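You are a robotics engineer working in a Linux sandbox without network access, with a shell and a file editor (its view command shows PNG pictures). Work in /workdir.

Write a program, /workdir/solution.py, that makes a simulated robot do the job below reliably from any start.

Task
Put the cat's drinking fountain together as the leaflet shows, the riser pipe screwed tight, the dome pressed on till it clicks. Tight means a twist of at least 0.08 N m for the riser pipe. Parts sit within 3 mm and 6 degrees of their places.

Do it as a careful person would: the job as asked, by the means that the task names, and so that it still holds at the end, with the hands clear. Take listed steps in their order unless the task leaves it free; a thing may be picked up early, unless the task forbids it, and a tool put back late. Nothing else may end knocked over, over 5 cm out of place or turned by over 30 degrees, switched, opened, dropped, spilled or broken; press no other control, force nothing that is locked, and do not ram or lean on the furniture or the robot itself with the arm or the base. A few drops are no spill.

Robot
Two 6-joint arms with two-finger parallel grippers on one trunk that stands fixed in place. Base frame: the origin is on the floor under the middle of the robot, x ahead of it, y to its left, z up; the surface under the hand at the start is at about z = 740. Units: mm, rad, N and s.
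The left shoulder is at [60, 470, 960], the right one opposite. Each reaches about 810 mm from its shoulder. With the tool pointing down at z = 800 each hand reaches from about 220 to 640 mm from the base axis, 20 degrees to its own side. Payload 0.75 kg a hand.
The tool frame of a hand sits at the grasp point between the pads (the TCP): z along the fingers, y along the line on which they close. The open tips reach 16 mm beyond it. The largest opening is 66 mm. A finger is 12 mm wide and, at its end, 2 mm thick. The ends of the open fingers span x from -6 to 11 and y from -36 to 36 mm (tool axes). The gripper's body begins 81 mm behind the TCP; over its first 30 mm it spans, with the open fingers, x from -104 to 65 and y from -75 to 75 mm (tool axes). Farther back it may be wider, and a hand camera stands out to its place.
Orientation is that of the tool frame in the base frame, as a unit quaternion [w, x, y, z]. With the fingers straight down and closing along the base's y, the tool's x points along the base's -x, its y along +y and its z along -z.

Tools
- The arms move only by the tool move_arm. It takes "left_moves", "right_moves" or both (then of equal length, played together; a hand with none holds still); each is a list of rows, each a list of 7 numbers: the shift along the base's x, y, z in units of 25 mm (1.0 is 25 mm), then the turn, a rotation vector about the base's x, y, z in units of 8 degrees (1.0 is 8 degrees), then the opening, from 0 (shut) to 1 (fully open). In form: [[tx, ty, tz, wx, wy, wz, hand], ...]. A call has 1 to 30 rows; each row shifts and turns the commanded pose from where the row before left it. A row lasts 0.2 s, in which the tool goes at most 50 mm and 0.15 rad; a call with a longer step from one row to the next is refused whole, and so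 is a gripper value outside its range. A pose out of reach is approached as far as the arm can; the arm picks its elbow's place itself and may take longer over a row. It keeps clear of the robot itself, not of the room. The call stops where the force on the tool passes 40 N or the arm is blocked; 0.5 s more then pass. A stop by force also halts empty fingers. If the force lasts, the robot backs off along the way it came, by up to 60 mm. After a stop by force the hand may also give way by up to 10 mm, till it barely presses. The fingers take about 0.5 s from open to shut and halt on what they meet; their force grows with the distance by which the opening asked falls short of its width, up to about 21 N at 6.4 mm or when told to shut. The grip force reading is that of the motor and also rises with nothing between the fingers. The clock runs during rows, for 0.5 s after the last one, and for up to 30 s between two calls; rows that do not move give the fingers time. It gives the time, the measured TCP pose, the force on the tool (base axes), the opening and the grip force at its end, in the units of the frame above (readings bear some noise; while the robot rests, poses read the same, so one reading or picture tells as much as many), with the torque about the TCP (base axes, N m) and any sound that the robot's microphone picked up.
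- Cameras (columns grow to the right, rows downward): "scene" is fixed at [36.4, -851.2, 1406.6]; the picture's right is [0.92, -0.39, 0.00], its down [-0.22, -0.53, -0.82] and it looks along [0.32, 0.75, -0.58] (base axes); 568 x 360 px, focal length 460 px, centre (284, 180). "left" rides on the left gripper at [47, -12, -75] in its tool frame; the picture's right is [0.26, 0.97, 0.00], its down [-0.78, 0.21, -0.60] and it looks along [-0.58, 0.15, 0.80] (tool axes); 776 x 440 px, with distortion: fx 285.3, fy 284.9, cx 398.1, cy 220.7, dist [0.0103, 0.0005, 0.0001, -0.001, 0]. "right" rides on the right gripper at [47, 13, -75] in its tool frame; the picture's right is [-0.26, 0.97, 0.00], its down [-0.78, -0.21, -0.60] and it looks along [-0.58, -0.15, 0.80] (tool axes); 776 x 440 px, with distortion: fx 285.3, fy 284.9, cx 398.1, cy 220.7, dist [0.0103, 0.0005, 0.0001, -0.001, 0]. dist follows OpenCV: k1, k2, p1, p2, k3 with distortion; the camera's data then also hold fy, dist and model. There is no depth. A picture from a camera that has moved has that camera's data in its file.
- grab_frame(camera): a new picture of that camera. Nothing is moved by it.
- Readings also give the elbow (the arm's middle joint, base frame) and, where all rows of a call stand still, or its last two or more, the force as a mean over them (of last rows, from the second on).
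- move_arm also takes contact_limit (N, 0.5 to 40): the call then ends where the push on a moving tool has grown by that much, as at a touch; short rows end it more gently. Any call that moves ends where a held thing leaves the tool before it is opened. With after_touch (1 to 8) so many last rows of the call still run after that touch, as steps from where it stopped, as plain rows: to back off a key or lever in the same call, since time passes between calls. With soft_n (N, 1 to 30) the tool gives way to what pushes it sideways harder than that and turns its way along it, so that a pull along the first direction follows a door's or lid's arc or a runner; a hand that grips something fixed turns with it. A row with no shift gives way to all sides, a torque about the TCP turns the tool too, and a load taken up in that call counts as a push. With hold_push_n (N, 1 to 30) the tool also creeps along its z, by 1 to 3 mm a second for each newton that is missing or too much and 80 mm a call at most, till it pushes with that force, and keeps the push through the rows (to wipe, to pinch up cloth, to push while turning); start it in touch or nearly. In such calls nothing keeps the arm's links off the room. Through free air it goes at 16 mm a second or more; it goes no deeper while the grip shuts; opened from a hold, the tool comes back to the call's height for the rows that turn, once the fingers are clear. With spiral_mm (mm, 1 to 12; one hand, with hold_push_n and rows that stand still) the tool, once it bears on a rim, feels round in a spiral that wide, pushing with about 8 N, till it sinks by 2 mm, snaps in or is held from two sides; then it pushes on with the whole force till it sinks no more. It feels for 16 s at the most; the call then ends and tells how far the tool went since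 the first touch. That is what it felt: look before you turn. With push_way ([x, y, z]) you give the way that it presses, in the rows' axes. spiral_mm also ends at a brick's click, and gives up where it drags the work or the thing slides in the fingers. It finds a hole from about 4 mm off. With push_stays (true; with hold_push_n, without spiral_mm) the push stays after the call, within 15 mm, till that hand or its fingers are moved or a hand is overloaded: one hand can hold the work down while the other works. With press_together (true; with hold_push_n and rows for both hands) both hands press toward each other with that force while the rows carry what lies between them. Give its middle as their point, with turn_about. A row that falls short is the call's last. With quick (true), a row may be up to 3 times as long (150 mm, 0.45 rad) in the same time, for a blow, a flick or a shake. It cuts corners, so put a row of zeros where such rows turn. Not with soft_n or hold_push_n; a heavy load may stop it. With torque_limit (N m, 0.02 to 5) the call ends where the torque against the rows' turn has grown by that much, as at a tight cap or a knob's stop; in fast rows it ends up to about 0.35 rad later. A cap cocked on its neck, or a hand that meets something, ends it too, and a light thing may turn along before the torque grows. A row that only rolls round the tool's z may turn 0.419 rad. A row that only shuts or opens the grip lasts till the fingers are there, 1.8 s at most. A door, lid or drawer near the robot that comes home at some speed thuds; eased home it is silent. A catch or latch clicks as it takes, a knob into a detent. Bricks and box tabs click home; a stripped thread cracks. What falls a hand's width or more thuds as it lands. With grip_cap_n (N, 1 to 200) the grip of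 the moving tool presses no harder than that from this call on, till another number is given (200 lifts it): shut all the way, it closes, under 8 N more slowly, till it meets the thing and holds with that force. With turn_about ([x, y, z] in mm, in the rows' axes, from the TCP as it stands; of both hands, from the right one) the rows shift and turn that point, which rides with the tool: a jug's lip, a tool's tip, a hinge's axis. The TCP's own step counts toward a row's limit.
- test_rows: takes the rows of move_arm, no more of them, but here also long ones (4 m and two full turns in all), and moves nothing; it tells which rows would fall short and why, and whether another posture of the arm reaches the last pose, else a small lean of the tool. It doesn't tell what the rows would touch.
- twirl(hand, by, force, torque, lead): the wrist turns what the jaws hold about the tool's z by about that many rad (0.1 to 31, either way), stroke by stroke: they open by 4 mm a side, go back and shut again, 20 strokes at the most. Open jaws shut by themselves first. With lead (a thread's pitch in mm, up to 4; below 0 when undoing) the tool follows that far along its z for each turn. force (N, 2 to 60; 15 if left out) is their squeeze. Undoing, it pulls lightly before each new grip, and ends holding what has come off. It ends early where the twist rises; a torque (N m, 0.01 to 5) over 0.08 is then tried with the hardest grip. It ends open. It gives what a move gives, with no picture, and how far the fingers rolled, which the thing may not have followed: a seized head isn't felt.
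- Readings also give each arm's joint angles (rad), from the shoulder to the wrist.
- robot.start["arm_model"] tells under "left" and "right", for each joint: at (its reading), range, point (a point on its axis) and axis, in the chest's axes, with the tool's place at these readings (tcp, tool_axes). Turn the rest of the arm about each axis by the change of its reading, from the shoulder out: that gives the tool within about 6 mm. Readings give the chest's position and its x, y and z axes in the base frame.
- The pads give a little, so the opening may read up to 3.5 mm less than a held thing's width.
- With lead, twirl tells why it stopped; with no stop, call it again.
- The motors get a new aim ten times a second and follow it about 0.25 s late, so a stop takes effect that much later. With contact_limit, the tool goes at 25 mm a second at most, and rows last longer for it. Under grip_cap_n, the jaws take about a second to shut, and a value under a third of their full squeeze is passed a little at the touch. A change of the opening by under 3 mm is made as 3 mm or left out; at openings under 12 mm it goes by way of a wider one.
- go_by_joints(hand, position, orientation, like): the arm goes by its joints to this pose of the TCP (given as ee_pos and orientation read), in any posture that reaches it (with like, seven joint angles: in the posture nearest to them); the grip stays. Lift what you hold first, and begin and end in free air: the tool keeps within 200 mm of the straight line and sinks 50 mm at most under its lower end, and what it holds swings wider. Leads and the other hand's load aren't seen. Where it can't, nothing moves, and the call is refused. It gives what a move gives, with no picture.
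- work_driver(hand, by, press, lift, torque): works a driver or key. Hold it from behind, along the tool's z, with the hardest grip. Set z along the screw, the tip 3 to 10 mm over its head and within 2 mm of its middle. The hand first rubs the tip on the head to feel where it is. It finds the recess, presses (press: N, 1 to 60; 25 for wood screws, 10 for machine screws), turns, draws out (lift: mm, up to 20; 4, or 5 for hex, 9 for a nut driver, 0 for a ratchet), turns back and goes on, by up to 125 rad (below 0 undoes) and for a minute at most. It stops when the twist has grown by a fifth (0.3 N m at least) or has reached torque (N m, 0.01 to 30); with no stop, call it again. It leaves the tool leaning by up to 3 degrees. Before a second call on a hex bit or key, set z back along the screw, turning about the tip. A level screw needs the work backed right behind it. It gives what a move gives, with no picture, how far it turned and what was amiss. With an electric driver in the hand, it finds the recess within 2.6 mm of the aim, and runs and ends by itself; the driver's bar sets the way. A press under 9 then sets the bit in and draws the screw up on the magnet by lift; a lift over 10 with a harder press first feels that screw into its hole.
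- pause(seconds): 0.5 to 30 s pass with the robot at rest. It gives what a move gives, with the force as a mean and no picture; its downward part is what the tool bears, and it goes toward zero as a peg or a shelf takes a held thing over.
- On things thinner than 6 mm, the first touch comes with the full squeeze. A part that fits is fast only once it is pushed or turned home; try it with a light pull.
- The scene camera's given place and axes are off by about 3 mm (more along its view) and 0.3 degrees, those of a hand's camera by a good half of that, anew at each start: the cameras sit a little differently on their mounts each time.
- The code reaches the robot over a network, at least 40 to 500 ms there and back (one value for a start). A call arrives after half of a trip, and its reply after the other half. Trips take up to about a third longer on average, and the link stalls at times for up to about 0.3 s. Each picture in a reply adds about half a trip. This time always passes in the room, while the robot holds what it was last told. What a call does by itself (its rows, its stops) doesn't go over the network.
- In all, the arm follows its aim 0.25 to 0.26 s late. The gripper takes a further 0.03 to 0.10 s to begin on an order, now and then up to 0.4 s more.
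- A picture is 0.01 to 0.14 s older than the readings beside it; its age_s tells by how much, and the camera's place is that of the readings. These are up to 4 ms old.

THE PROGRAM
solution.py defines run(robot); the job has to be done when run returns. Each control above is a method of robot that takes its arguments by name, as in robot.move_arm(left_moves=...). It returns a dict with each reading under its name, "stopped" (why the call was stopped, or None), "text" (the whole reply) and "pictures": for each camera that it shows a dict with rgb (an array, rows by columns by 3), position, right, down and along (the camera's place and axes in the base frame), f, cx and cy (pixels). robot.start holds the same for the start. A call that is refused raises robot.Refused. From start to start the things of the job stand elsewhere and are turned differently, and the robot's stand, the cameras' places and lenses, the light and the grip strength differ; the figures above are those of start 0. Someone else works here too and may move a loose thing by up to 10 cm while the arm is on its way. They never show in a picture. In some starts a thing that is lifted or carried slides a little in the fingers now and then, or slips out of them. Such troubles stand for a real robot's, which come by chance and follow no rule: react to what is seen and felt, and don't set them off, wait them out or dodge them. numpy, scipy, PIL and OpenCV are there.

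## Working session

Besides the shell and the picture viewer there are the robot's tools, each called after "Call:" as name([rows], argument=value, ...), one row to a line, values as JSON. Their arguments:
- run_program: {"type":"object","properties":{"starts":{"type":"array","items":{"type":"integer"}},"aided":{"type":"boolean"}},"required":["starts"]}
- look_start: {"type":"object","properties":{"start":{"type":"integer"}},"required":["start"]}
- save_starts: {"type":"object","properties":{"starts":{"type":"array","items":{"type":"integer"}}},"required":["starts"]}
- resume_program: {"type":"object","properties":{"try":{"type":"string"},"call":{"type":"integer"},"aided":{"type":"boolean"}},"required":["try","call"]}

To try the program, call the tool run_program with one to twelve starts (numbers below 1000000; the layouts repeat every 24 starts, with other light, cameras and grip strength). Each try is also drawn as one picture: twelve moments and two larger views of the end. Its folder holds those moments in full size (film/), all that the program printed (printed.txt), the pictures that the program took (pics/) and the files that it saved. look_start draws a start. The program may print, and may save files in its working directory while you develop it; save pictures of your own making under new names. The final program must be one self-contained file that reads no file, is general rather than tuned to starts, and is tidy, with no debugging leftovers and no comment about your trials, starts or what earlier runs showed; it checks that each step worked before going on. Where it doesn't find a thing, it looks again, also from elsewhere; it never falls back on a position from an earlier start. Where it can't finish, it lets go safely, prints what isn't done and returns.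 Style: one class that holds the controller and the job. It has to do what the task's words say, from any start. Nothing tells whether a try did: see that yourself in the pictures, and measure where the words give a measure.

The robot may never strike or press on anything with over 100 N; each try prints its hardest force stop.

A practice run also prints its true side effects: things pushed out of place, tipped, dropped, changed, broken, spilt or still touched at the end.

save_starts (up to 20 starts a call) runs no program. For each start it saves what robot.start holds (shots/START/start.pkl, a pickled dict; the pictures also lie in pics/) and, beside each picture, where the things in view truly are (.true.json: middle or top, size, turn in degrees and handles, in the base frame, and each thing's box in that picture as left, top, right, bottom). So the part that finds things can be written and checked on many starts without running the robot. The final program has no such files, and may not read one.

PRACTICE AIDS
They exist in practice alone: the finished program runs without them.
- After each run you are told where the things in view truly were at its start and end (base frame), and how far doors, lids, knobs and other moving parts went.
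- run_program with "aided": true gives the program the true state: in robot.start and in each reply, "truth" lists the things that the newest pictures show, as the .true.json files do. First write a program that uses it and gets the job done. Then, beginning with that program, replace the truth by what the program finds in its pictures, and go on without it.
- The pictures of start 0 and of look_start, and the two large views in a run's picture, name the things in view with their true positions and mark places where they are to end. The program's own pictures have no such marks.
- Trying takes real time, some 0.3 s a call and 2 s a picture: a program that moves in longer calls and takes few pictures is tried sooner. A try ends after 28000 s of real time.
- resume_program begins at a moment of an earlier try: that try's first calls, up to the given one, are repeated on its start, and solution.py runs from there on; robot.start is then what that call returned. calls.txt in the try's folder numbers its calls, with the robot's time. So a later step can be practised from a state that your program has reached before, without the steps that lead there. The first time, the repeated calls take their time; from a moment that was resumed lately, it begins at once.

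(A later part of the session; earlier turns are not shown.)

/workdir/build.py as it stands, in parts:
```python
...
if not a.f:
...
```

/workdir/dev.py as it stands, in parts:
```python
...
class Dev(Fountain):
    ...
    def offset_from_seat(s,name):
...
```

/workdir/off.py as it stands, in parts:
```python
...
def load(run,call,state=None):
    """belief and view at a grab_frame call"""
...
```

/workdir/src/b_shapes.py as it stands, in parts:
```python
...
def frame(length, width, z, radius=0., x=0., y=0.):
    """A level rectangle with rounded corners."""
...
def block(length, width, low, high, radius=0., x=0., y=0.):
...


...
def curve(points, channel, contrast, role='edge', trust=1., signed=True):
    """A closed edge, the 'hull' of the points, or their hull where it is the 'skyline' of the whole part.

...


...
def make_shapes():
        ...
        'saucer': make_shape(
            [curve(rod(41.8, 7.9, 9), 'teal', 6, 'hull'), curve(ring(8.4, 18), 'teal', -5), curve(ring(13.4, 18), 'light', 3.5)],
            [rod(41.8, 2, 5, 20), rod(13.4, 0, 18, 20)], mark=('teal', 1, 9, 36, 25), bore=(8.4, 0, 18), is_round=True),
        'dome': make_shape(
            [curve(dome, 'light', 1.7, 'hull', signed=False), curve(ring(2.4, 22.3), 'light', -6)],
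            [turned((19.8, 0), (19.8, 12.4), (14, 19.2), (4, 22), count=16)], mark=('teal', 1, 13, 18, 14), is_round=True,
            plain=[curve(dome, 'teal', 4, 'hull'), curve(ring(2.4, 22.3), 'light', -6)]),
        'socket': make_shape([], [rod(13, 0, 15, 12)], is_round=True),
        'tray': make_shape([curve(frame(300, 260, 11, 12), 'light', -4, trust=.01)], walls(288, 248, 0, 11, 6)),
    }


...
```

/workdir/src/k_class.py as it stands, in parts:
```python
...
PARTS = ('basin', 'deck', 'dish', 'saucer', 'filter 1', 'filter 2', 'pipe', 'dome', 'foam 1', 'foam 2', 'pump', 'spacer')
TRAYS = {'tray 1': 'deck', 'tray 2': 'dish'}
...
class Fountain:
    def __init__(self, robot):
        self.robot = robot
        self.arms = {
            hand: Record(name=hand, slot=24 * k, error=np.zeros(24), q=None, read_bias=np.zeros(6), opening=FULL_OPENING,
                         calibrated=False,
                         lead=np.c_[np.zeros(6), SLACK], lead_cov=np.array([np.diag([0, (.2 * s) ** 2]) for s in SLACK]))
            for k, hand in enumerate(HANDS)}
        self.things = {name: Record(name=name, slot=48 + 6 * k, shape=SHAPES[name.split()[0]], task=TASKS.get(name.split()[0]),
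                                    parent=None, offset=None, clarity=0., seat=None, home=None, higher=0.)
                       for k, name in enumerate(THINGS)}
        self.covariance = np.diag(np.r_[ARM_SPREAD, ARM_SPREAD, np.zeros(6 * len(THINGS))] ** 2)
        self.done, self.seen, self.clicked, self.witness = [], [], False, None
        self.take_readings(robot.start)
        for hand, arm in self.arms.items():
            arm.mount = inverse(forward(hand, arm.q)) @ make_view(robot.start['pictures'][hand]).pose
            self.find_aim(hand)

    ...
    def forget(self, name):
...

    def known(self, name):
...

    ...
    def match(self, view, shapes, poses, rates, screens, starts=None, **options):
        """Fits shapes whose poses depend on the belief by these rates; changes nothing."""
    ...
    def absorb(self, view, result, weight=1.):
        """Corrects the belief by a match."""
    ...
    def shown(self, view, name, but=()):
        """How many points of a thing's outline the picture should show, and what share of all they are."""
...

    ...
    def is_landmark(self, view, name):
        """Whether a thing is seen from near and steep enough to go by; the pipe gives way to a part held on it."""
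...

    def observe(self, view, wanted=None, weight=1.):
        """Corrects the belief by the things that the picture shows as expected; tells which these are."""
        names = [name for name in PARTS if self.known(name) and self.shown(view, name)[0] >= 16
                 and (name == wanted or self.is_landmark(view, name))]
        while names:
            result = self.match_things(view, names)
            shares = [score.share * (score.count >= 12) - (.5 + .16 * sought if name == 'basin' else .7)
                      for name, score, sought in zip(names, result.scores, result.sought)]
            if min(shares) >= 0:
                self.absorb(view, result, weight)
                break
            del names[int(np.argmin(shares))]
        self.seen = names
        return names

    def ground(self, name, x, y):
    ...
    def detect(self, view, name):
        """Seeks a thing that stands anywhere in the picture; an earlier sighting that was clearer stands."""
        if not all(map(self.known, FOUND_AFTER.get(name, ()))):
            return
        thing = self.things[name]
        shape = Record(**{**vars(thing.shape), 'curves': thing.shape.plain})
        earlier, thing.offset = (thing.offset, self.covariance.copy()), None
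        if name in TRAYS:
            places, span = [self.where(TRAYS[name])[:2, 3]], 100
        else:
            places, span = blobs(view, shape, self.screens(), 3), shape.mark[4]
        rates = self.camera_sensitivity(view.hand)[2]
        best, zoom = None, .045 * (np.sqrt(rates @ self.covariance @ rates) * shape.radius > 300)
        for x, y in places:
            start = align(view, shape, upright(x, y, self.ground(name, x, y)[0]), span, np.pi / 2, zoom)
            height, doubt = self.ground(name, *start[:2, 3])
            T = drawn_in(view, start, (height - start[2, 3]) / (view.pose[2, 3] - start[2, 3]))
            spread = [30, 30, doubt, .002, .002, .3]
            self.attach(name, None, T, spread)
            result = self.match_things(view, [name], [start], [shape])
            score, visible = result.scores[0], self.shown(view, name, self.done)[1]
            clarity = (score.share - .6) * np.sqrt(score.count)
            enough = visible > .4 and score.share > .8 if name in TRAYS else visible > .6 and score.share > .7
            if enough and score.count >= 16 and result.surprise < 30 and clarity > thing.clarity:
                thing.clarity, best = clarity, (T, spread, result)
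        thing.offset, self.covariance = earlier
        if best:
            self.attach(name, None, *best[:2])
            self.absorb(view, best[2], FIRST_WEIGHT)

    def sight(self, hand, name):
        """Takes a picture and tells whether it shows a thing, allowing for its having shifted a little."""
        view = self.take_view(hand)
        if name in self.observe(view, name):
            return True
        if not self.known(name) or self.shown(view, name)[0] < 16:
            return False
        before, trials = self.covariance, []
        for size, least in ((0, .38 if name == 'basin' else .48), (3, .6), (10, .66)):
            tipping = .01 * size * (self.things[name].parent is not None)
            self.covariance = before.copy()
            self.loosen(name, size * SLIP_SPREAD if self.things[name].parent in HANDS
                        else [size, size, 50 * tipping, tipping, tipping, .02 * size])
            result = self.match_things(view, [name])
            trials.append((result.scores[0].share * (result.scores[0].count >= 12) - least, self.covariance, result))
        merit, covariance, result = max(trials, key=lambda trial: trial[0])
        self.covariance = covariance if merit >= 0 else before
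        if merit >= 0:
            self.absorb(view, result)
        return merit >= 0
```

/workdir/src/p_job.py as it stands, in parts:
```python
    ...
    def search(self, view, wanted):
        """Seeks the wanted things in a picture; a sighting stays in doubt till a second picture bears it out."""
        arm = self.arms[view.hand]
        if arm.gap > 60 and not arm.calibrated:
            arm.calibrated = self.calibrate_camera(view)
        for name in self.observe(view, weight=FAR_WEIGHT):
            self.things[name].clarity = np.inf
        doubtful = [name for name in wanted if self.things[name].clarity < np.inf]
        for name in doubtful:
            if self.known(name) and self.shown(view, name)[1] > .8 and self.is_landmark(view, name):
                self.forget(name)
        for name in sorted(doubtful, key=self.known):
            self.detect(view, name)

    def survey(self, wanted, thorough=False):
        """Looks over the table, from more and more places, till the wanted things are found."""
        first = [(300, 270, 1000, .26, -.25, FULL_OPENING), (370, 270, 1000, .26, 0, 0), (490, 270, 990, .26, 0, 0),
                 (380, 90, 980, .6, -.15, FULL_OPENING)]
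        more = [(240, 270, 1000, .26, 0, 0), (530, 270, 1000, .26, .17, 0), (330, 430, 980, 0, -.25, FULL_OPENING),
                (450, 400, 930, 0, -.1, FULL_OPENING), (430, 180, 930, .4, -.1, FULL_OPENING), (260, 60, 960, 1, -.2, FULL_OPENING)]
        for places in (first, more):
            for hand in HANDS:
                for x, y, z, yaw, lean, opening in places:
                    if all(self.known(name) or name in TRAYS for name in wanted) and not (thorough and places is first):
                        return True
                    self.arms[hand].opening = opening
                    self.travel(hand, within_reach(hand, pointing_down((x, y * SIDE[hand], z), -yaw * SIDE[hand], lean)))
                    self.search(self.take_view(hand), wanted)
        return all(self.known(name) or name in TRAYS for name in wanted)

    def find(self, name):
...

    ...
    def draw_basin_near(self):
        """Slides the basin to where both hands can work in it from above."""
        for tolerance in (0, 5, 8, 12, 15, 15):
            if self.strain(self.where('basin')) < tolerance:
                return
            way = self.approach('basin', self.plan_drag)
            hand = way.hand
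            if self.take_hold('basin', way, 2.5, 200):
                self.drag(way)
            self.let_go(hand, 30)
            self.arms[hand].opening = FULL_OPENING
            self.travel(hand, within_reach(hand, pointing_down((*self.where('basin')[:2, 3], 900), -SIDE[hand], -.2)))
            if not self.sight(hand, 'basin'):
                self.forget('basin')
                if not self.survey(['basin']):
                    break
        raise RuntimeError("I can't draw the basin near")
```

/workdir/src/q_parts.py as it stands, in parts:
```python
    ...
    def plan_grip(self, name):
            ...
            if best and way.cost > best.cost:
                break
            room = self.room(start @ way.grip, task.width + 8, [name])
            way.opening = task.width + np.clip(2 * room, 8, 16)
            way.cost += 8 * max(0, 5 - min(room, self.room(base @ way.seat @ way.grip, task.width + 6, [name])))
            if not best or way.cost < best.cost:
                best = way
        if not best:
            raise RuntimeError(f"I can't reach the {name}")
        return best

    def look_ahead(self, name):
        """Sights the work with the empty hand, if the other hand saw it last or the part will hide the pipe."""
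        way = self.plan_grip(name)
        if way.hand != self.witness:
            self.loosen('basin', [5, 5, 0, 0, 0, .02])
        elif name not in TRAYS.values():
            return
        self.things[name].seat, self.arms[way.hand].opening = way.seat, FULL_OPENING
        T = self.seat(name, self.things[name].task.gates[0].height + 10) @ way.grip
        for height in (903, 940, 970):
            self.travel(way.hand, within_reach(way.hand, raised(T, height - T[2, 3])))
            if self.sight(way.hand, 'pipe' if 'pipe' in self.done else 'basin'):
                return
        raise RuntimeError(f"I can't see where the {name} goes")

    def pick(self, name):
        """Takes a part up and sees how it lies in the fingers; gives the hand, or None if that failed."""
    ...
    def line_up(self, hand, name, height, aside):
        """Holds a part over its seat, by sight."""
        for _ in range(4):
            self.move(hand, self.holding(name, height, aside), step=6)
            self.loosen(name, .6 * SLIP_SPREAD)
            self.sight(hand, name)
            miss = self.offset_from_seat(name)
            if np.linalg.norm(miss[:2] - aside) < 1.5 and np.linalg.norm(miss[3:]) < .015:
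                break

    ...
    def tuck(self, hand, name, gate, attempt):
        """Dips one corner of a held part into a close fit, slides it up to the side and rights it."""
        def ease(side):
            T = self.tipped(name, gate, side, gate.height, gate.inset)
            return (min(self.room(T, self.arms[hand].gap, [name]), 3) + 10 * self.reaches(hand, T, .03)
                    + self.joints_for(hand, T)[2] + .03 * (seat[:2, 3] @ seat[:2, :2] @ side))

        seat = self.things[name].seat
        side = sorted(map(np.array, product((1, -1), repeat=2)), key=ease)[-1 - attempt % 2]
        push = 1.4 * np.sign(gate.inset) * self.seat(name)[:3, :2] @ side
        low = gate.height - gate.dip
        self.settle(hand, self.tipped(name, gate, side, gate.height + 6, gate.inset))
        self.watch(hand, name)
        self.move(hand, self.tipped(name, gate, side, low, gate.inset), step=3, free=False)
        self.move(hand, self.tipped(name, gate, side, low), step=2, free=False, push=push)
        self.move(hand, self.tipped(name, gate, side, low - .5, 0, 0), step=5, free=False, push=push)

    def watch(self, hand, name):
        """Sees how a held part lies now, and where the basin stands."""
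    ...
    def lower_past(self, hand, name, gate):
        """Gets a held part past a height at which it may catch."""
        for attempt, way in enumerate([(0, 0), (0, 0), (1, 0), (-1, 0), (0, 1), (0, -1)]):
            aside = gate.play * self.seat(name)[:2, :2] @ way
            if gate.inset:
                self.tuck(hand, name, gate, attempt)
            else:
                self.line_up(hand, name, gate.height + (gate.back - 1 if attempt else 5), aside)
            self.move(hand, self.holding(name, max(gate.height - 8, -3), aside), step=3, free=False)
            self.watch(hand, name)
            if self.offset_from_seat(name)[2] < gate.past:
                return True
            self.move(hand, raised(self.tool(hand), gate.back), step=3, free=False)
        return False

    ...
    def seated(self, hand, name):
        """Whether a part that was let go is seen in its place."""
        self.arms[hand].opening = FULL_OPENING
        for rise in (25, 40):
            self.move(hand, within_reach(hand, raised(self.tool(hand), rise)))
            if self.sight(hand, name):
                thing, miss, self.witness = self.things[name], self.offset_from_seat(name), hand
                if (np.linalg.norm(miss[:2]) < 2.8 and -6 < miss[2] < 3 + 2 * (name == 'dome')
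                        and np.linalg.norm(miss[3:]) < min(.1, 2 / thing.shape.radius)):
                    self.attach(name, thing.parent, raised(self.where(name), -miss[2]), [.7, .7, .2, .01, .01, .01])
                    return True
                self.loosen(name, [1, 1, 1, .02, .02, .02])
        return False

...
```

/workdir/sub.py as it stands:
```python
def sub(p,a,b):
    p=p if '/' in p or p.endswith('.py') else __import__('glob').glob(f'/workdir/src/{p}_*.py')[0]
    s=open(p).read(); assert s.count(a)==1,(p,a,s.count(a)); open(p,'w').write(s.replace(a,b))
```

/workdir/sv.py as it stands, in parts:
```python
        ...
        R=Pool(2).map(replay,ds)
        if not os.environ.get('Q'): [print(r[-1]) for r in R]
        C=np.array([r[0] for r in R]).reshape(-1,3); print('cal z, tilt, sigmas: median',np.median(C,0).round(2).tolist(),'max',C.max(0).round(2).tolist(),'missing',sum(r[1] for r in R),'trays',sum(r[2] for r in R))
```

View /workdir/pics/a.png

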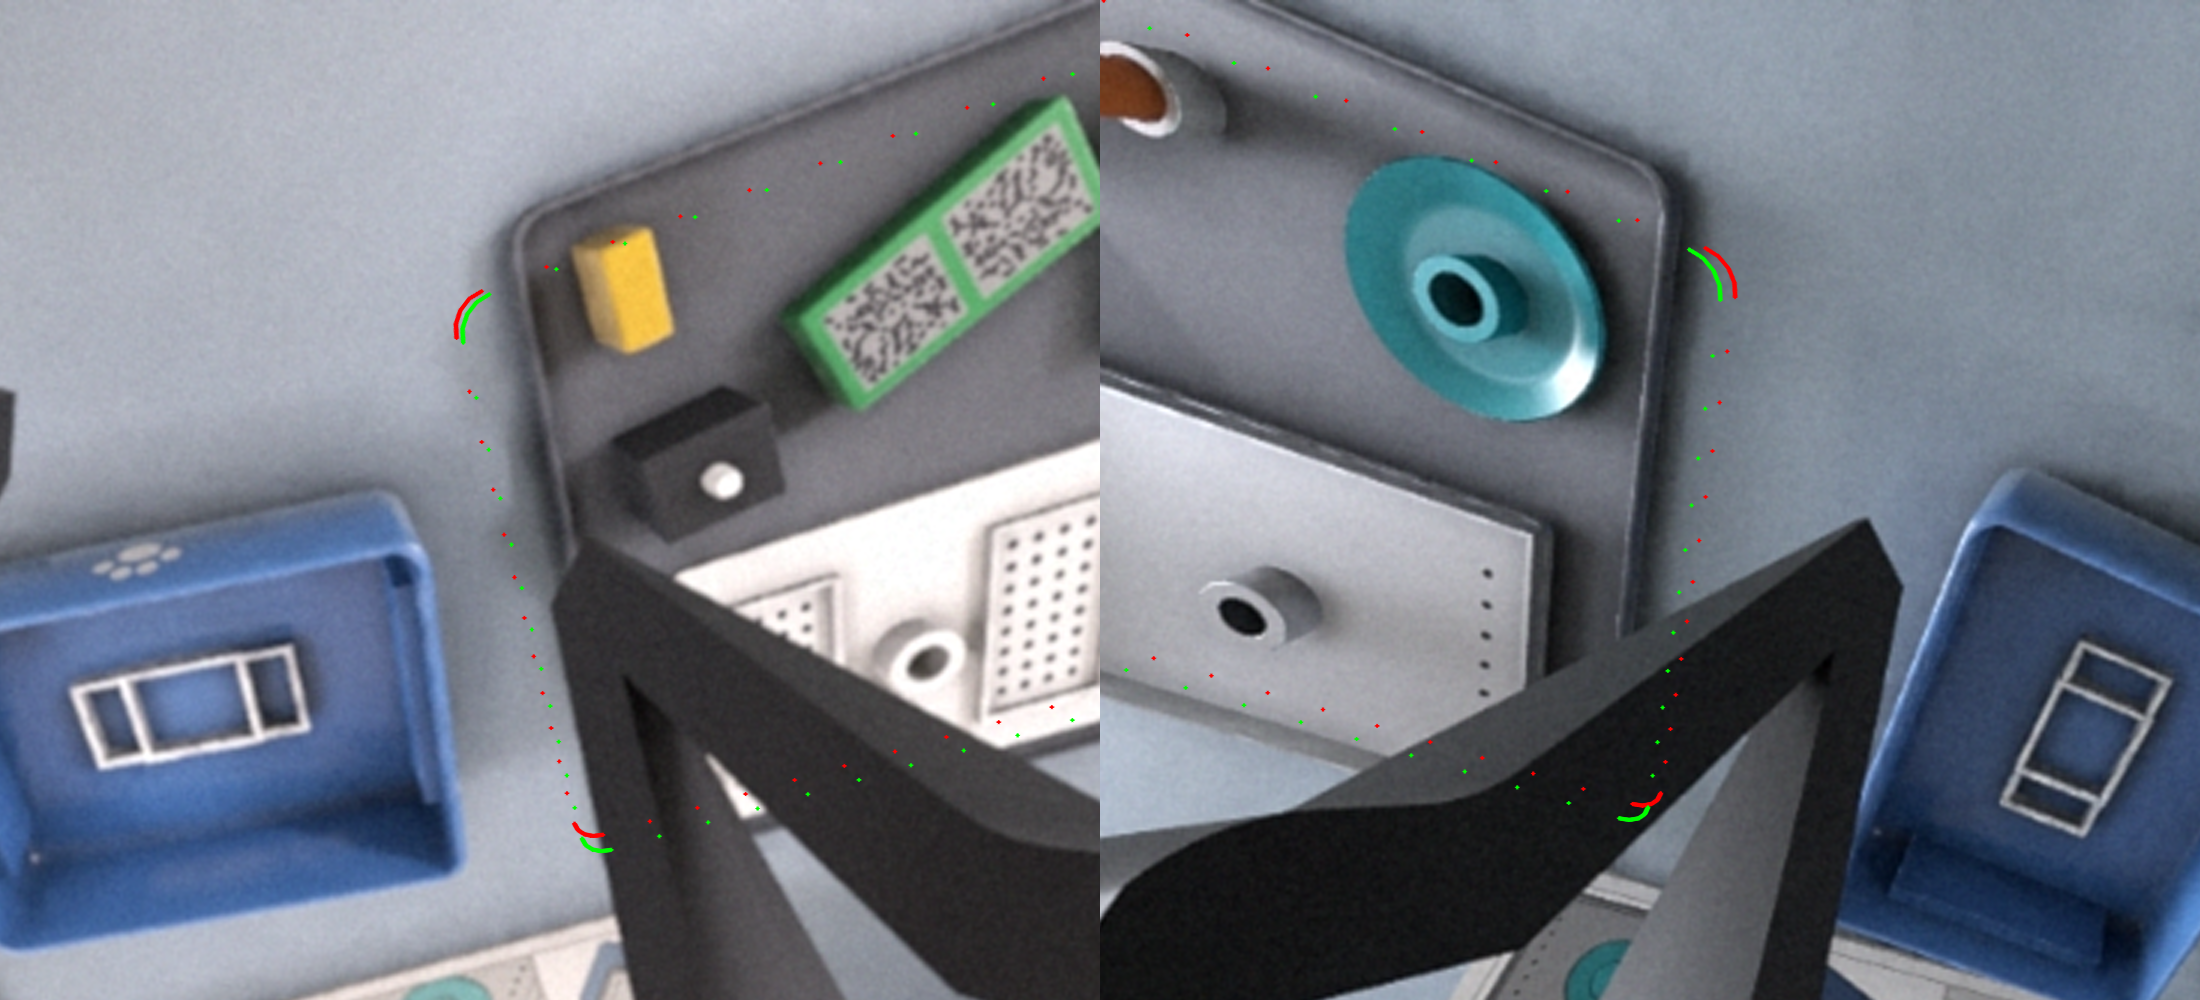

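```bash
cd /workdir && cat > /tmp/ed.py <<'E'
import sys; sys.path.insert(0,'/workdir')
from sub import sub
sub('k',"enough = visible > .4 and score.share > .8 if name in TRAYS else visible > .6 and score.share > .7","enough = visible > .45 and score.share > 1 - .45 * visible if name in TRAYS else visible > .6 and score.share > .7")
sub('p',"if self.known(name) and self.shown(view, name)[1] > .8 and self.is_landmark(view, name):","if self.known(name) and name in PARTS and self.shown(view, name)[1] > .8 and self.is_landmark(view, name):")
sub('b',"curve(frame(300, 260, 11, 12), 'light', -4, trust=.01)","curve(block(301, 261, 2, 11, 12), 'light', -4, 'hull', .01)")
sub('/workdir/sv.py',"[print(r[-1]) for r in R]","[print(re.sub(r'cal \\[.*?\\]','',r[-1])) for r in R if re.search('late|miss|wrong|end',r[-1])]")
E
python /tmp/ed.py && OMP_NUM_THREADS=1 timeout 570 python sv.py 037 035 036
```

```text
037_start38 9/9  late [('foam 2', 9)] missing ['tray 2'] end [('tray 1', 18)]
037_start42 8/8  missing ['foam 2']
037_start43 8/8  end [('tray 1', 28)]
037_start44 15/15  late [('tray 2', 14), ('spacer', 15)]
037_start46 8/8  missing ['tray 2']
037_start58 8/8  missing ['tray 2']
035_start10 8/8  end [('tray 1', 16)]
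035_start23 8/20  missing ['tray 2']
035_start26 8/8  end [('tray 2', 24)]
035_start27 8/17  missing ['tray 2']
035_start29 8/8  missing ['tray 2']
035_start30 8/8  missing ['tray 1']
035_start31 9/9  late [('foam 2', 9)]
035_start33 9/17  late [('foam 2', 9)]
036_start10 8/8  missing ['tray 2'] end [('tray 1', 16)]
036_start28 8/8  end [('tray 2', 27)]
036_start34 9/20  late [('foam 2', 9)]
cal z, tilt, sigmas: median [0.85, 0.16, 1.12] max [9.28, 1.59, 10.73] missing 1 trays 8
```

```bash
cd /workdir && cat > /tmp/e.py <<'E'
import glob,re,collections,numpy as np
C=collections.defaultdict(list)
for d in sorted(glob.glob('/workdir/runs/03[3567]_start*')):
    L=open(d+'/log.txt').read().split('\n'); last=None
    for i,l in enumerate(L):
        m=re.match(r'      (\w+( \d)?) off seat',l)
        if m and re.match(r'      truth|=== ',L[i+1]):
            k=re.search(m.group(1)+r':(\d+)/([\d.]+)',L[i-1])
            if k: C[m.group(1).split()[0]].append((float(k.group(2)),int(k.group(1)),d[-7:]))
for k,v in C.items(): print(k,len(v),sorted(v)[:7],np.median([x[0] for x in v]))
E
python /tmp/e.py
```

```text
pump 41 [(0.76, 106, 'start10'), (0.78, 104, 'start25'), (0.78, 104, 'start37'), (0.81, 102, 'start31'), (0.81, 106, 'start32'), (0.81, 111, 'start27'), (0.82, 104, 'start24')] 0.9
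foam 82 [(0.74, 35, 'start58'), (0.88, 33, 'start15'), (0.88, 33, 'start16'), (0.88, 33, 'start24'), (0.88, 33, 'start27'), (0.88, 33, 'start27'), (0.88, 34, 'start10')] 0.94
pipe 39 [(0.88, 43, 'start13'), (0.88, 43, 'start21'), (0.91, 43, 'start27'), (0.91, 43, 'start38'), (0.91, 44, 'start40'), (0.91, 44, 'start58'), (0.91, 46, 'start37')] 0.98
deck 39 [(0.85, 379, 'start44'), (0.86, 390, 'start10'), (0.9, 376, 'start33'), (0.91, 351, 'start28'), (0.91, 363, 'start31'), (0.91, 381, 'start39'), (0.92, 351, 'start25')] 0.95
filter 68 [(0.84, 199, 'start15'), (0.84, 225, 'start15'), (0.87, 202, 'start30'), (0.88, 193, 'start39'), (0.89, 169, 'start44'), (0.89, 199, '_start6'), (0.89, 199, 'start15')] 0.99
dish 34 [(0.74, 373, 'start21'), (0.75, 328, '_start6'), (0.76, 433, 'start47'), (0.79, 319, 'start17'), (0.79, 365, 'start24'), (0.79, 420, 'start38'), (0.8, 434, 'start27')] 0.845
spacer 34 [(0.74, 50, '_start9'), (0.76, 46, 'start31'), (0.78, 50, 'start27'), (0.8, 49, 'start41'), (0.8, 50, 'start21'), (0.81, 48, '_start6'), (0.81, 48, 'start15')] 0.86
saucer 34 [(0.94, 144, 'start13'), (0.95, 127, 'start39'), (0.95, 144, 'start38'), (0.95, 154, 'start27'), (0.96, 119, 'start17'), (0.96, 141, 'start23'), (0.97, 145, 'start12')] 0.99
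dome 33 [(0.87, 70, 'start21'), (0.88, 68, 'start27'), (0.9, 68, 'start42'), (0.91, 68, 'start39'), (0.91, 69, 'start47'), (0.92, 66, 'start45'), (0.93, 67, 'start58')] 0.96
```

```bash
cd /workdir && for f in $(grep -l slipped runs/0[23]*/log.txt); do echo "## $f"; grep -B4 -m1 "slipped" $f | cut -c1-190; done 2>/dev/null | head -70
```

```text
## runs/031_start1/log.txt
   [295] left saw filter 2:280/1.00 S 1 cam [-0.   0.  -0.1  0.  -0.   0. ]
   [296] left at [481.3 351.6 768.8] miss [ 0.5 -0.7  0.8 -0.1 -0.2 -0.1] gap 61.0 F [-3.9, 0.7, 5.0] t 561.9 
   [297] left grip 0 gap 44.5 9.3
   [298] move_arm stopped in row 7 (left hand): the held thing left the tool; the commanded pose is now the measured one ['stopped in row 7 (left hand): the held thing left the tool; the com
the filter 2 slipped out of the fingers
## runs/032_start2/log.txt
      truth basin [337.0, 20.0, 771.0] [740.0, 802.0] 159.0 0 err [-1.4 -1.9 -0.1] -0.5
      truth pump [485.0, 267.0, 818.0] [797.0, 838.0] -82.0 0 err [-0.3 -2.   0. ] 0.2
=== put pump at call 56, t 125.9
   [57] move_arm stopped in row 5 (left hand): the held thing left the tool; the commanded pose is now the measured one ['stopped in row 5 (left hand): the held thing left the tool; the comm
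the pump slipped out of the fingers
## runs/032_start25/log.txt
   [288] left at [479.8 272.9 767.6] miss [-0.1 -0.1 -1.3  0.1  0.1 -0.4] gap 61.0 F [-1.8, 0.6, 2.5] t 582.3 
   [289] left grip 0 gap 44.2 11.4
   [290] left at [481.  270.7 794.3] miss [ 0.7 -1.   1.4 -0.1  0.1 -0.2] gap 44.2 F [1.1, -1.5, -4.5] t 586.2 
   [291] move_arm stopped in row 6 (left hand): the held thing left the tool; the commanded pose is now the measured one ['stopped in row 6 (left hand): the held thing left the tool; the com
the filter 1 slipped out of the fingers
## runs/033_start13/log.txt
   [263] left at [472.9 373.  767.4] miss [-1.2 -0.  -1.3  0.1  0.4 -0.1] gap 60.8 F [-2.9, 0.4, 2.1] t 479.4 
   [264] left grip 0 gap 44.5 10.9
   [265] left at [474.9 372.3 794.6] miss [ 0.4 -0.8  1.9 -0.2  0.   0.1] gap 44.5 F [-0.2, -0.1, -4.5] t 483.1 
   [266] move_arm stopped in row 6 (left hand): the held thing left the tool; the commanded pose is now the measured one ['stopped in row 6 (left hand): the held thing left the tool; the com
the filter 1 slipped out of the fingers
## runs/035_start10/log.txt
   [275] right at [308.4  -7.8 862.3] miss [-0.  -0.6 -0.1  0.1 -0.2  0.3] gap 14.8 F [1.0, 0.7, 2.0] t 553.1 
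   [276] right saw basin:115/0.65 filter 1:66/0.83 pipe:60/0.83 foam 1:24/0.96 pump:27/0.81 S 3 cam [-0.1  0.  -0.   0.  -0.   0. ]
      pipe off seat [ 1.1  1.2  0.5  1.1 -0.8  0.2]
   [278] move_arm stopped in row 9 (right hand): the held thing left the tool; the commanded pose is now the measured one ['stopped in row 9 (right hand): the held thing left the tool; the c
the pipe slipped out of the fingers
```

```bash
cd /workdir && for f in $(grep -l "dish slipped" runs/0[23]*/log.txt); do echo "## $f"; grep -B4 -A14 -m1 "dish slipped" $f | cut -c1-190; done 2>/dev/null | head -30; cat > t23.py <<'E'
"""slides of held parts in the fingers: jumps of the true part-to-hand distance between pictures, out of contact"""
import pickle,glob,sys,re,numpy as np
for d in sorted(sum([glob.glob(f'runs/{r}_start*') for r in sys.argv[1:]],[])):
    try: st,log=pickle.load(open(d+'/log.pkl','rb'))
    except Exception: continue
    txt=open(d+'/log.txt').read(); out=[]
    for m in re.finditer(r'=== put (\w+).* at call (\d+)',txt):
        c=int(m.group(2)); G=[(n,k,r) for n,name,k,r in log if name=='grab_frame']; i=[g[0] for g in G].index(c)
        key={'pump':'pump','foam':'foam','pipe':'pipe','deck':'deck','filter':'carbon','dish':'drinking','spacer':'spacer','saucer':'saucer','dome':'dome'}[m.group(1)]
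        row=[]
        for n,k,r in G[i:i+2]:
            p=np.array(r['pictures'][k['camera']]['position']); ts=[t for t in r['truth'] if key in t['name']]
            if ts: t=min(ts,key=lambda t:np.linalg.norm(p-t['centre'])); row.append((round(float(np.linalg.norm(p-t['centre'])),1),t['tilt']))
        if len(row)==2 and (abs(row[0][0]-row[1][0])>3.5 or max(row[0][1],row[1][1])>5): out.append((m.group(1),c,row))
    if out: print(d,out)
E
python t23.py 031 032 033 035 036 037
```

```text
## runs/032_start25/log.txt
   [347] right at [ 659.6 -340.8  773. ] miss [-0.2  1.  -0.9  0.3 -0.1 -0.1] gap 45.9 F [-13.2, -1.8, 2.0] t 696.7 
   [348] right grip 0 gap 28.6 28.8
   [349] right at [ 658.6 -341.4  793.1] miss [-1.5 -0.3 -5.3 -0.2  0.3  0.1] gap 28.3 F [7.2, 0.7, -6.6] t 700.0 
   [350] move_arm stopped in row 6 (right hand): the held thing left the tool; the commanded pose is now the measured one ['stopped in row 6 (right hand): the held thing left the tool; the c
the dish slipped out of the fingers
Traceback (most recent call last):
  File "solution.py", line 1525, in run
    try: f.run()
         ~~~~~^^
  File "solution.py", line 1420, in run
    self.work()
    ~~~~~~~~~^^
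  File "solution.py", line 1404, in work
    self.install(name)
    ~~~~~~~~~~~~^^^^^^
  File "solution.py", line 1517, in install
    super().install(name)
    ~~~~~~~~~~~~~~~^^^^^^
  File "solution.py", line 1389, in install
runs/031_start1 [('deck', 239, [(99.5, 2), (103.6, 0)]), ('filter', 277, [(114.9, 0), (119.2, 1)])]
runs/031_start22 [('foam', 107, [(102.4, 0), (110.5, 1)]), ('deck', 257, [(99.5, 1), (108.1, 1)]), ('filter', 295, [(113.3, 1), (119.6, 0)]), ('filter', 321, [(114.2, 0), (118.7, 1)])]
runs/032_start11 [('foam', 85, [(101.6, 1), (105.9, 3)])]
runs/032_start2 [('pump', 56, [(94.5, 0), (381.7, 0)]), ('foam', 116, [(98.4, 0), (102.1, 2)]), ('deck', 229, [(97.1, 1), (93.3, 1)]), ('filter', 288, [(116.1, 1), (112.3, 1)])]
runs/032_start25 [('deck', 259, [(99.7, 0), (103.6, 1)]), ('filter', 325, [(114.8, 1), (119.2, 3)])]
runs/032_start4 [('dish', 288, [(99.5, 1), (103.6, 0)])]
runs/032_start8 [('pump', 47, [(95.9, 0), (101.7, 1)]), ('foam', 70, [(99.4, 0), (104.3, 1)]), ('filter', 246, [(119.3, 0), (109.4, 0)]), ('filter', 271, [(117.0, 1), (109.5, 1)]), ('dish', 298, [(101.9, 2), (105.6, 1)]), ('dome', 389, [(94.0, 1), (98.3, 1)])]
runs/033_start13 [('foam', 105, [(98.6, 1), (106.1, 1)]), ('filter', 280, [(116.1, 1), (112.0, 0)]), ('filter', 305, [(115.3, 1), (122.0, 0)])]
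runs/033_start15 [('pipe', 193, [(121.2, 14), (124.3, 1)]), ('dish', 377, [(99.3, 2), (104.3, 0)]), ('dome', 470, [(95.1, 0), (98.8, 2)])]
runs/033_start16 [('foam', 97, [(98.2, 0), (103.4, 0)])]
runs/033_start17 [('deck', 213, [(98.8, 2), (95.0, 1)]), ('filter', 244, [(112.1, 0), (116.4, 2)]), ('filter', 270, [(115.0, 0), (111.2, 1)])]
runs/033_start18 [('foam', 90, [(98.7, 1), (102.4, 1)]), ('pipe', 117, [(122.6, 0), (126.6, 0)]), ('filter', 244, [(115.9, 2), (110.0, 1)]), ('spacer', 330, [(97.6, 1), (103.7, 1)]), ('dome', 387, [(96.2, 1), (101.9, 1)])]
runs/033_start19 [('pump', 54, [(103.9, 1), (108.0, 1)]), ('foam', 100, [(106.2, 0), (98.9, 1)]), ('filter', 269, [(87.8, 0), (113.5, 1)])]
runs/033_start21 [('dish', 303, [(99.9, 2), (105.5, 1)])]
runs/033_start25 [('filter', 317, [(115.0, 0), (119.6, 3)])]
runs/033_start6 [('filter', 250, [(116.1, 1), (119.9, 0)]), ('filter', 273, [(115.2, 0), (119.2, 0)])]
runs/033_start9 [('dish', 301, [(100.6, 1), (96.6, 1)]), ('spacer', 333, [(95.7, 1), (92.0, 0)]), ('saucer', 364, [(99.0, 0), (95.4, 1)]), ('dome', 392, [(94.6, 1), (90.0, 2)])]
runs/035_start10 [('foam', 71, [(105.4, 1), (97.8, 0)]), ('pipe', 245, [(116.5, 15), (116.8, 1)])]
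runs/035_start15 [('foam', 90, [(100.3, 1), (105.9, 0)]), ('filter', 270, [(111.3, 1), (115.4, 1)]), ('dish', 323, [(99.5, 1), (103.7, 1)])]
runs/035_start23 [('filter', 281, [(113.0, 1), (118.3, 2)]), ('filter', 308, [(115.0, 1), (110.2, 1)]), ('dish', 336, [(98.3, 1), (93.6, 1)]), ('dome', 435, [(91.7, 1), (86.8, 1)])]
runs/035_start24 [('filter', 311, [(111.8, 1), (115.7, 7)])]
runs/035_start29 [('filter', 260, [(111.1, 0), (118.2, 1)])]
runs/035_start30 [('filter', 277, [(114.1, 1), (119.3, 0)]), ('dish', 303, [(100.8, 1), (105.5, 0)])]
runs/035_start32 [('pump', 43, [(95.7, 0), (102.2, 0)]), ('foam', 67, [(100.0, 0), (106.0, 1)]), ('foam', 91, [(107.3, 1), (103.0, 1)]), ('deck', 213, [(100.7, 0), (96.8, 1)]), ('filter', 248, [(118.3, 1), (108.5, 0)]), ('filter', 274, [(120.7, 0), (109.0, 1)]), ('dome', 395, [(94.8, 0), (98.7, 1)])]
runs/037_start37 [('foam', 94, [(99.8, 1), (108.5, 1)]), ('filter', 256, [(115.4, 0), (121.2, 0)]), ('filter', 281, [(114.9, 0), (119.5, 1)])]
runs/037_start38 [('filter', 284, [(119.0, 0), (114.9, 0)])]
runs/037_start39 [('dish', 305, [(100.6, 2), (104.6, 0)])]
runs/037_start40 [('foam', 94, [(100.3, 1), (106.5, 1)])]
runs/037_start41 [('deck', 217, [(100.2, 1), (96.2, 0)]), ('filter', 248, [(117.8, 1), (113.1, 0)])]
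runs/037_start42 [('foam', 96, [(99.0, 1), (103.0, 1)]), ('pipe', 125, [(120.6, 0), (124.8, 0)]), ('filter', 250, [(115.8, 0), (110.4, 1)]), ('filter', 276, [(119.3, 0), (122.8, 12)]), ('dish', 313, [(104.9, 1), (108.7, 1)]), ('spacer', 348, [(97.9, 1), (102.8, 1)]), ('saucer', 377, [(103.6, 1), (107.3, 1)]), ('dome', 404, [(95.3, 0), (100.9, 1)])]
runs/037_start43 [('pump', 95, [(104.1, 1), (111.0, 0)]), ('foam', 120, [(107.8, 0), (111.5, 1)]), ('foam', 143, [(106.6, 0), (98.7, 1)]), ('filter', 319, [(122.1, 0), (112.2, 1)])]
runs/037_start45 [('dish', 342, [(98.0, 2), (94.3, 0)])]
runs/037_start46 [('deck', 228, [(100.3, 1), (103.9, 1)]), ('filter', 290, [(115.2, 1), (118.8, 3)])]
runs/037_start47 [('foam', 91, [(103.0, 1), (98.4, 1)]), ('filter', 282, [(113.6, 1), (109.5, 0)]), ('dish', 310, [(98.5, 1), (94.2, 0)]), ('spacer', 344, [(95.0, 0), (91.1, 1)]), ('dome', 399, [(93.0, 1), (87.9, 2)])]
runs/037_start58 [('foam', 93, [(94.8, 53), (93.4, 62)]), ('filter', 271, [(117.2, 0), (110.7, 2)]), ('filter', 299, [(121.1, 1), (125.4, 1)])]
```

```bash
cd /workdir && cat > /tmp/ed.py <<'E'
import sys; sys.path.insert(0,'/workdir')
from sub import sub
sub('p',"if all(self.known(name) or name in TRAYS for name in wanted) and not (thorough and places is first):","if all(map(self.known, wanted)) and not (thorough and places is first):")
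sub('p',"        return all(self.known(name) or name in TRAYS for name in wanted)\n","        return all(map(self.known, wanted))\n")
sub('k','''                self.absorb(view, result, weight)
                break
            del names[int(np.argmin(shares))]
        self.seen = names
        return names''','''                self.absorb(view, result, weight)
                self.seen = {name: score.share for name, score in zip(names, result.scores)}
                return names
            del names[int(np.argmin(shares))]
        self.seen = {}
        return names''')
sub('k','''        if merit >= 0:
            self.absorb(view, result)
''','''        if merit >= 0:
            self.absorb(view, result)
            self.seen[name] = result.scores[0].share
''')
sub('k','self.done, self.seen, self.clicked, self.witness = [], [], False, None','self.done, self.seen, self.clicked, self.witness = [], {}, False, None')
sub('q','''            if self.offset_from_seat(name)[2] < gate.past:
''','''            miss = self.offset_from_seat(name)
            if miss[2] + max(0, np.linalg.norm(miss[:2]) - 3) < gate.past:
''')
sub('q','''        self.watch(hand, name)
        if not all(self.lower_past''','''        self.watch(hand, name)
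        if name not in TRAYS.values() and not set(self.seen) & set(self.done):
            return False
        if not all(self.lower_past''')
sub('q','''-6 < miss[2] < 3 + 2 * (name == 'dome')
                        and np.linalg.norm(miss[3:]) < min(.1, 2 / thing.shape.radius)):''','''-6 < miss[2] < 3 + 2 * (name in ('pump', 'dome'))
                        and np.linalg.norm(miss[3:]) < min(.1, 2 / thing.shape.radius)
                        and (self.seen[name] > .8 or 'foam' not in name)):''')
sub('q','''                return
        raise RuntimeError(f"I can't see where the {name} goes")
''','''                return
        self.forget('basin')
        self.find('basin')
        self.draw_basin_near()
''')
sub('q','''raise RuntimeError(f"I can't reach the {name}")''','''raise InterruptedError(f"I can't reach the {name}")''')
E
python /tmp/ed.py && grep -n "self.seen" src/*.py && python build.py
```

```text
src/k_class.py:73:        self.done, self.seen, self.clicked, self.witness = [], {}, False, None
src/k_class.py:260:                self.seen = {name: score.share for name, score in zip(names, result.scores)}
src/k_class.py:263:        self.seen = {}
src/k_class.py:326:            self.seen[name] = result.scores[0].share
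src/q_parts.py:154:        if name not in TRAYS.values() and not set(self.seen) & set(self.done):
src/q_parts.py:251:                        and (self.seen[name] > .8 or 'foam' not in name)):
```

```bash
cd /workdir; ls; wc -l src/*.py solution.py; ls runs | tail -15
```

```text
audit.py
ba.py
ba2.py
base_ex.py
build.py
data.py
dev.py
dev1.py
e1.py
ed.py
ed1.py
ev.py
gs.py
kin.py
mo.py
mont.py
off.py
old
par.json
pics
rep.sh
runs
shapes.py
shots
solution.py
src
start0
sub.py
summ.py
summ.txt
sv.py
t1.py
t10.py
t11.py
t12.py
t13.py
t14.py
t15.py
t16.py
t17.py
t18.py
t19.py
t2.py
t20.py
t21.py
t22.py
t23.py
t3.py
t4.py
t5.py
t6.py
t7.py
t8.py
t9.py
tr.pkl
tt.py
tw.sh
util.py
vis.py
zo.py
   175 src/a_geometry.py
   148 src/b_shapes.py
   252 src/c_vision.py
   327 src/k_class.py
   131 src/m_motion.py
   152 src/p_job.py
   287 src/q_parts.py
    34 src/z_run.py
  1618 solution.py
  3124 total
036_start34
036_start35
036_start36
037_start37
037_start38
037_start39
037_start40
037_start41
037_start42
037_start43
037_start44
037_start45
037_start46
037_start47
037_start58
```

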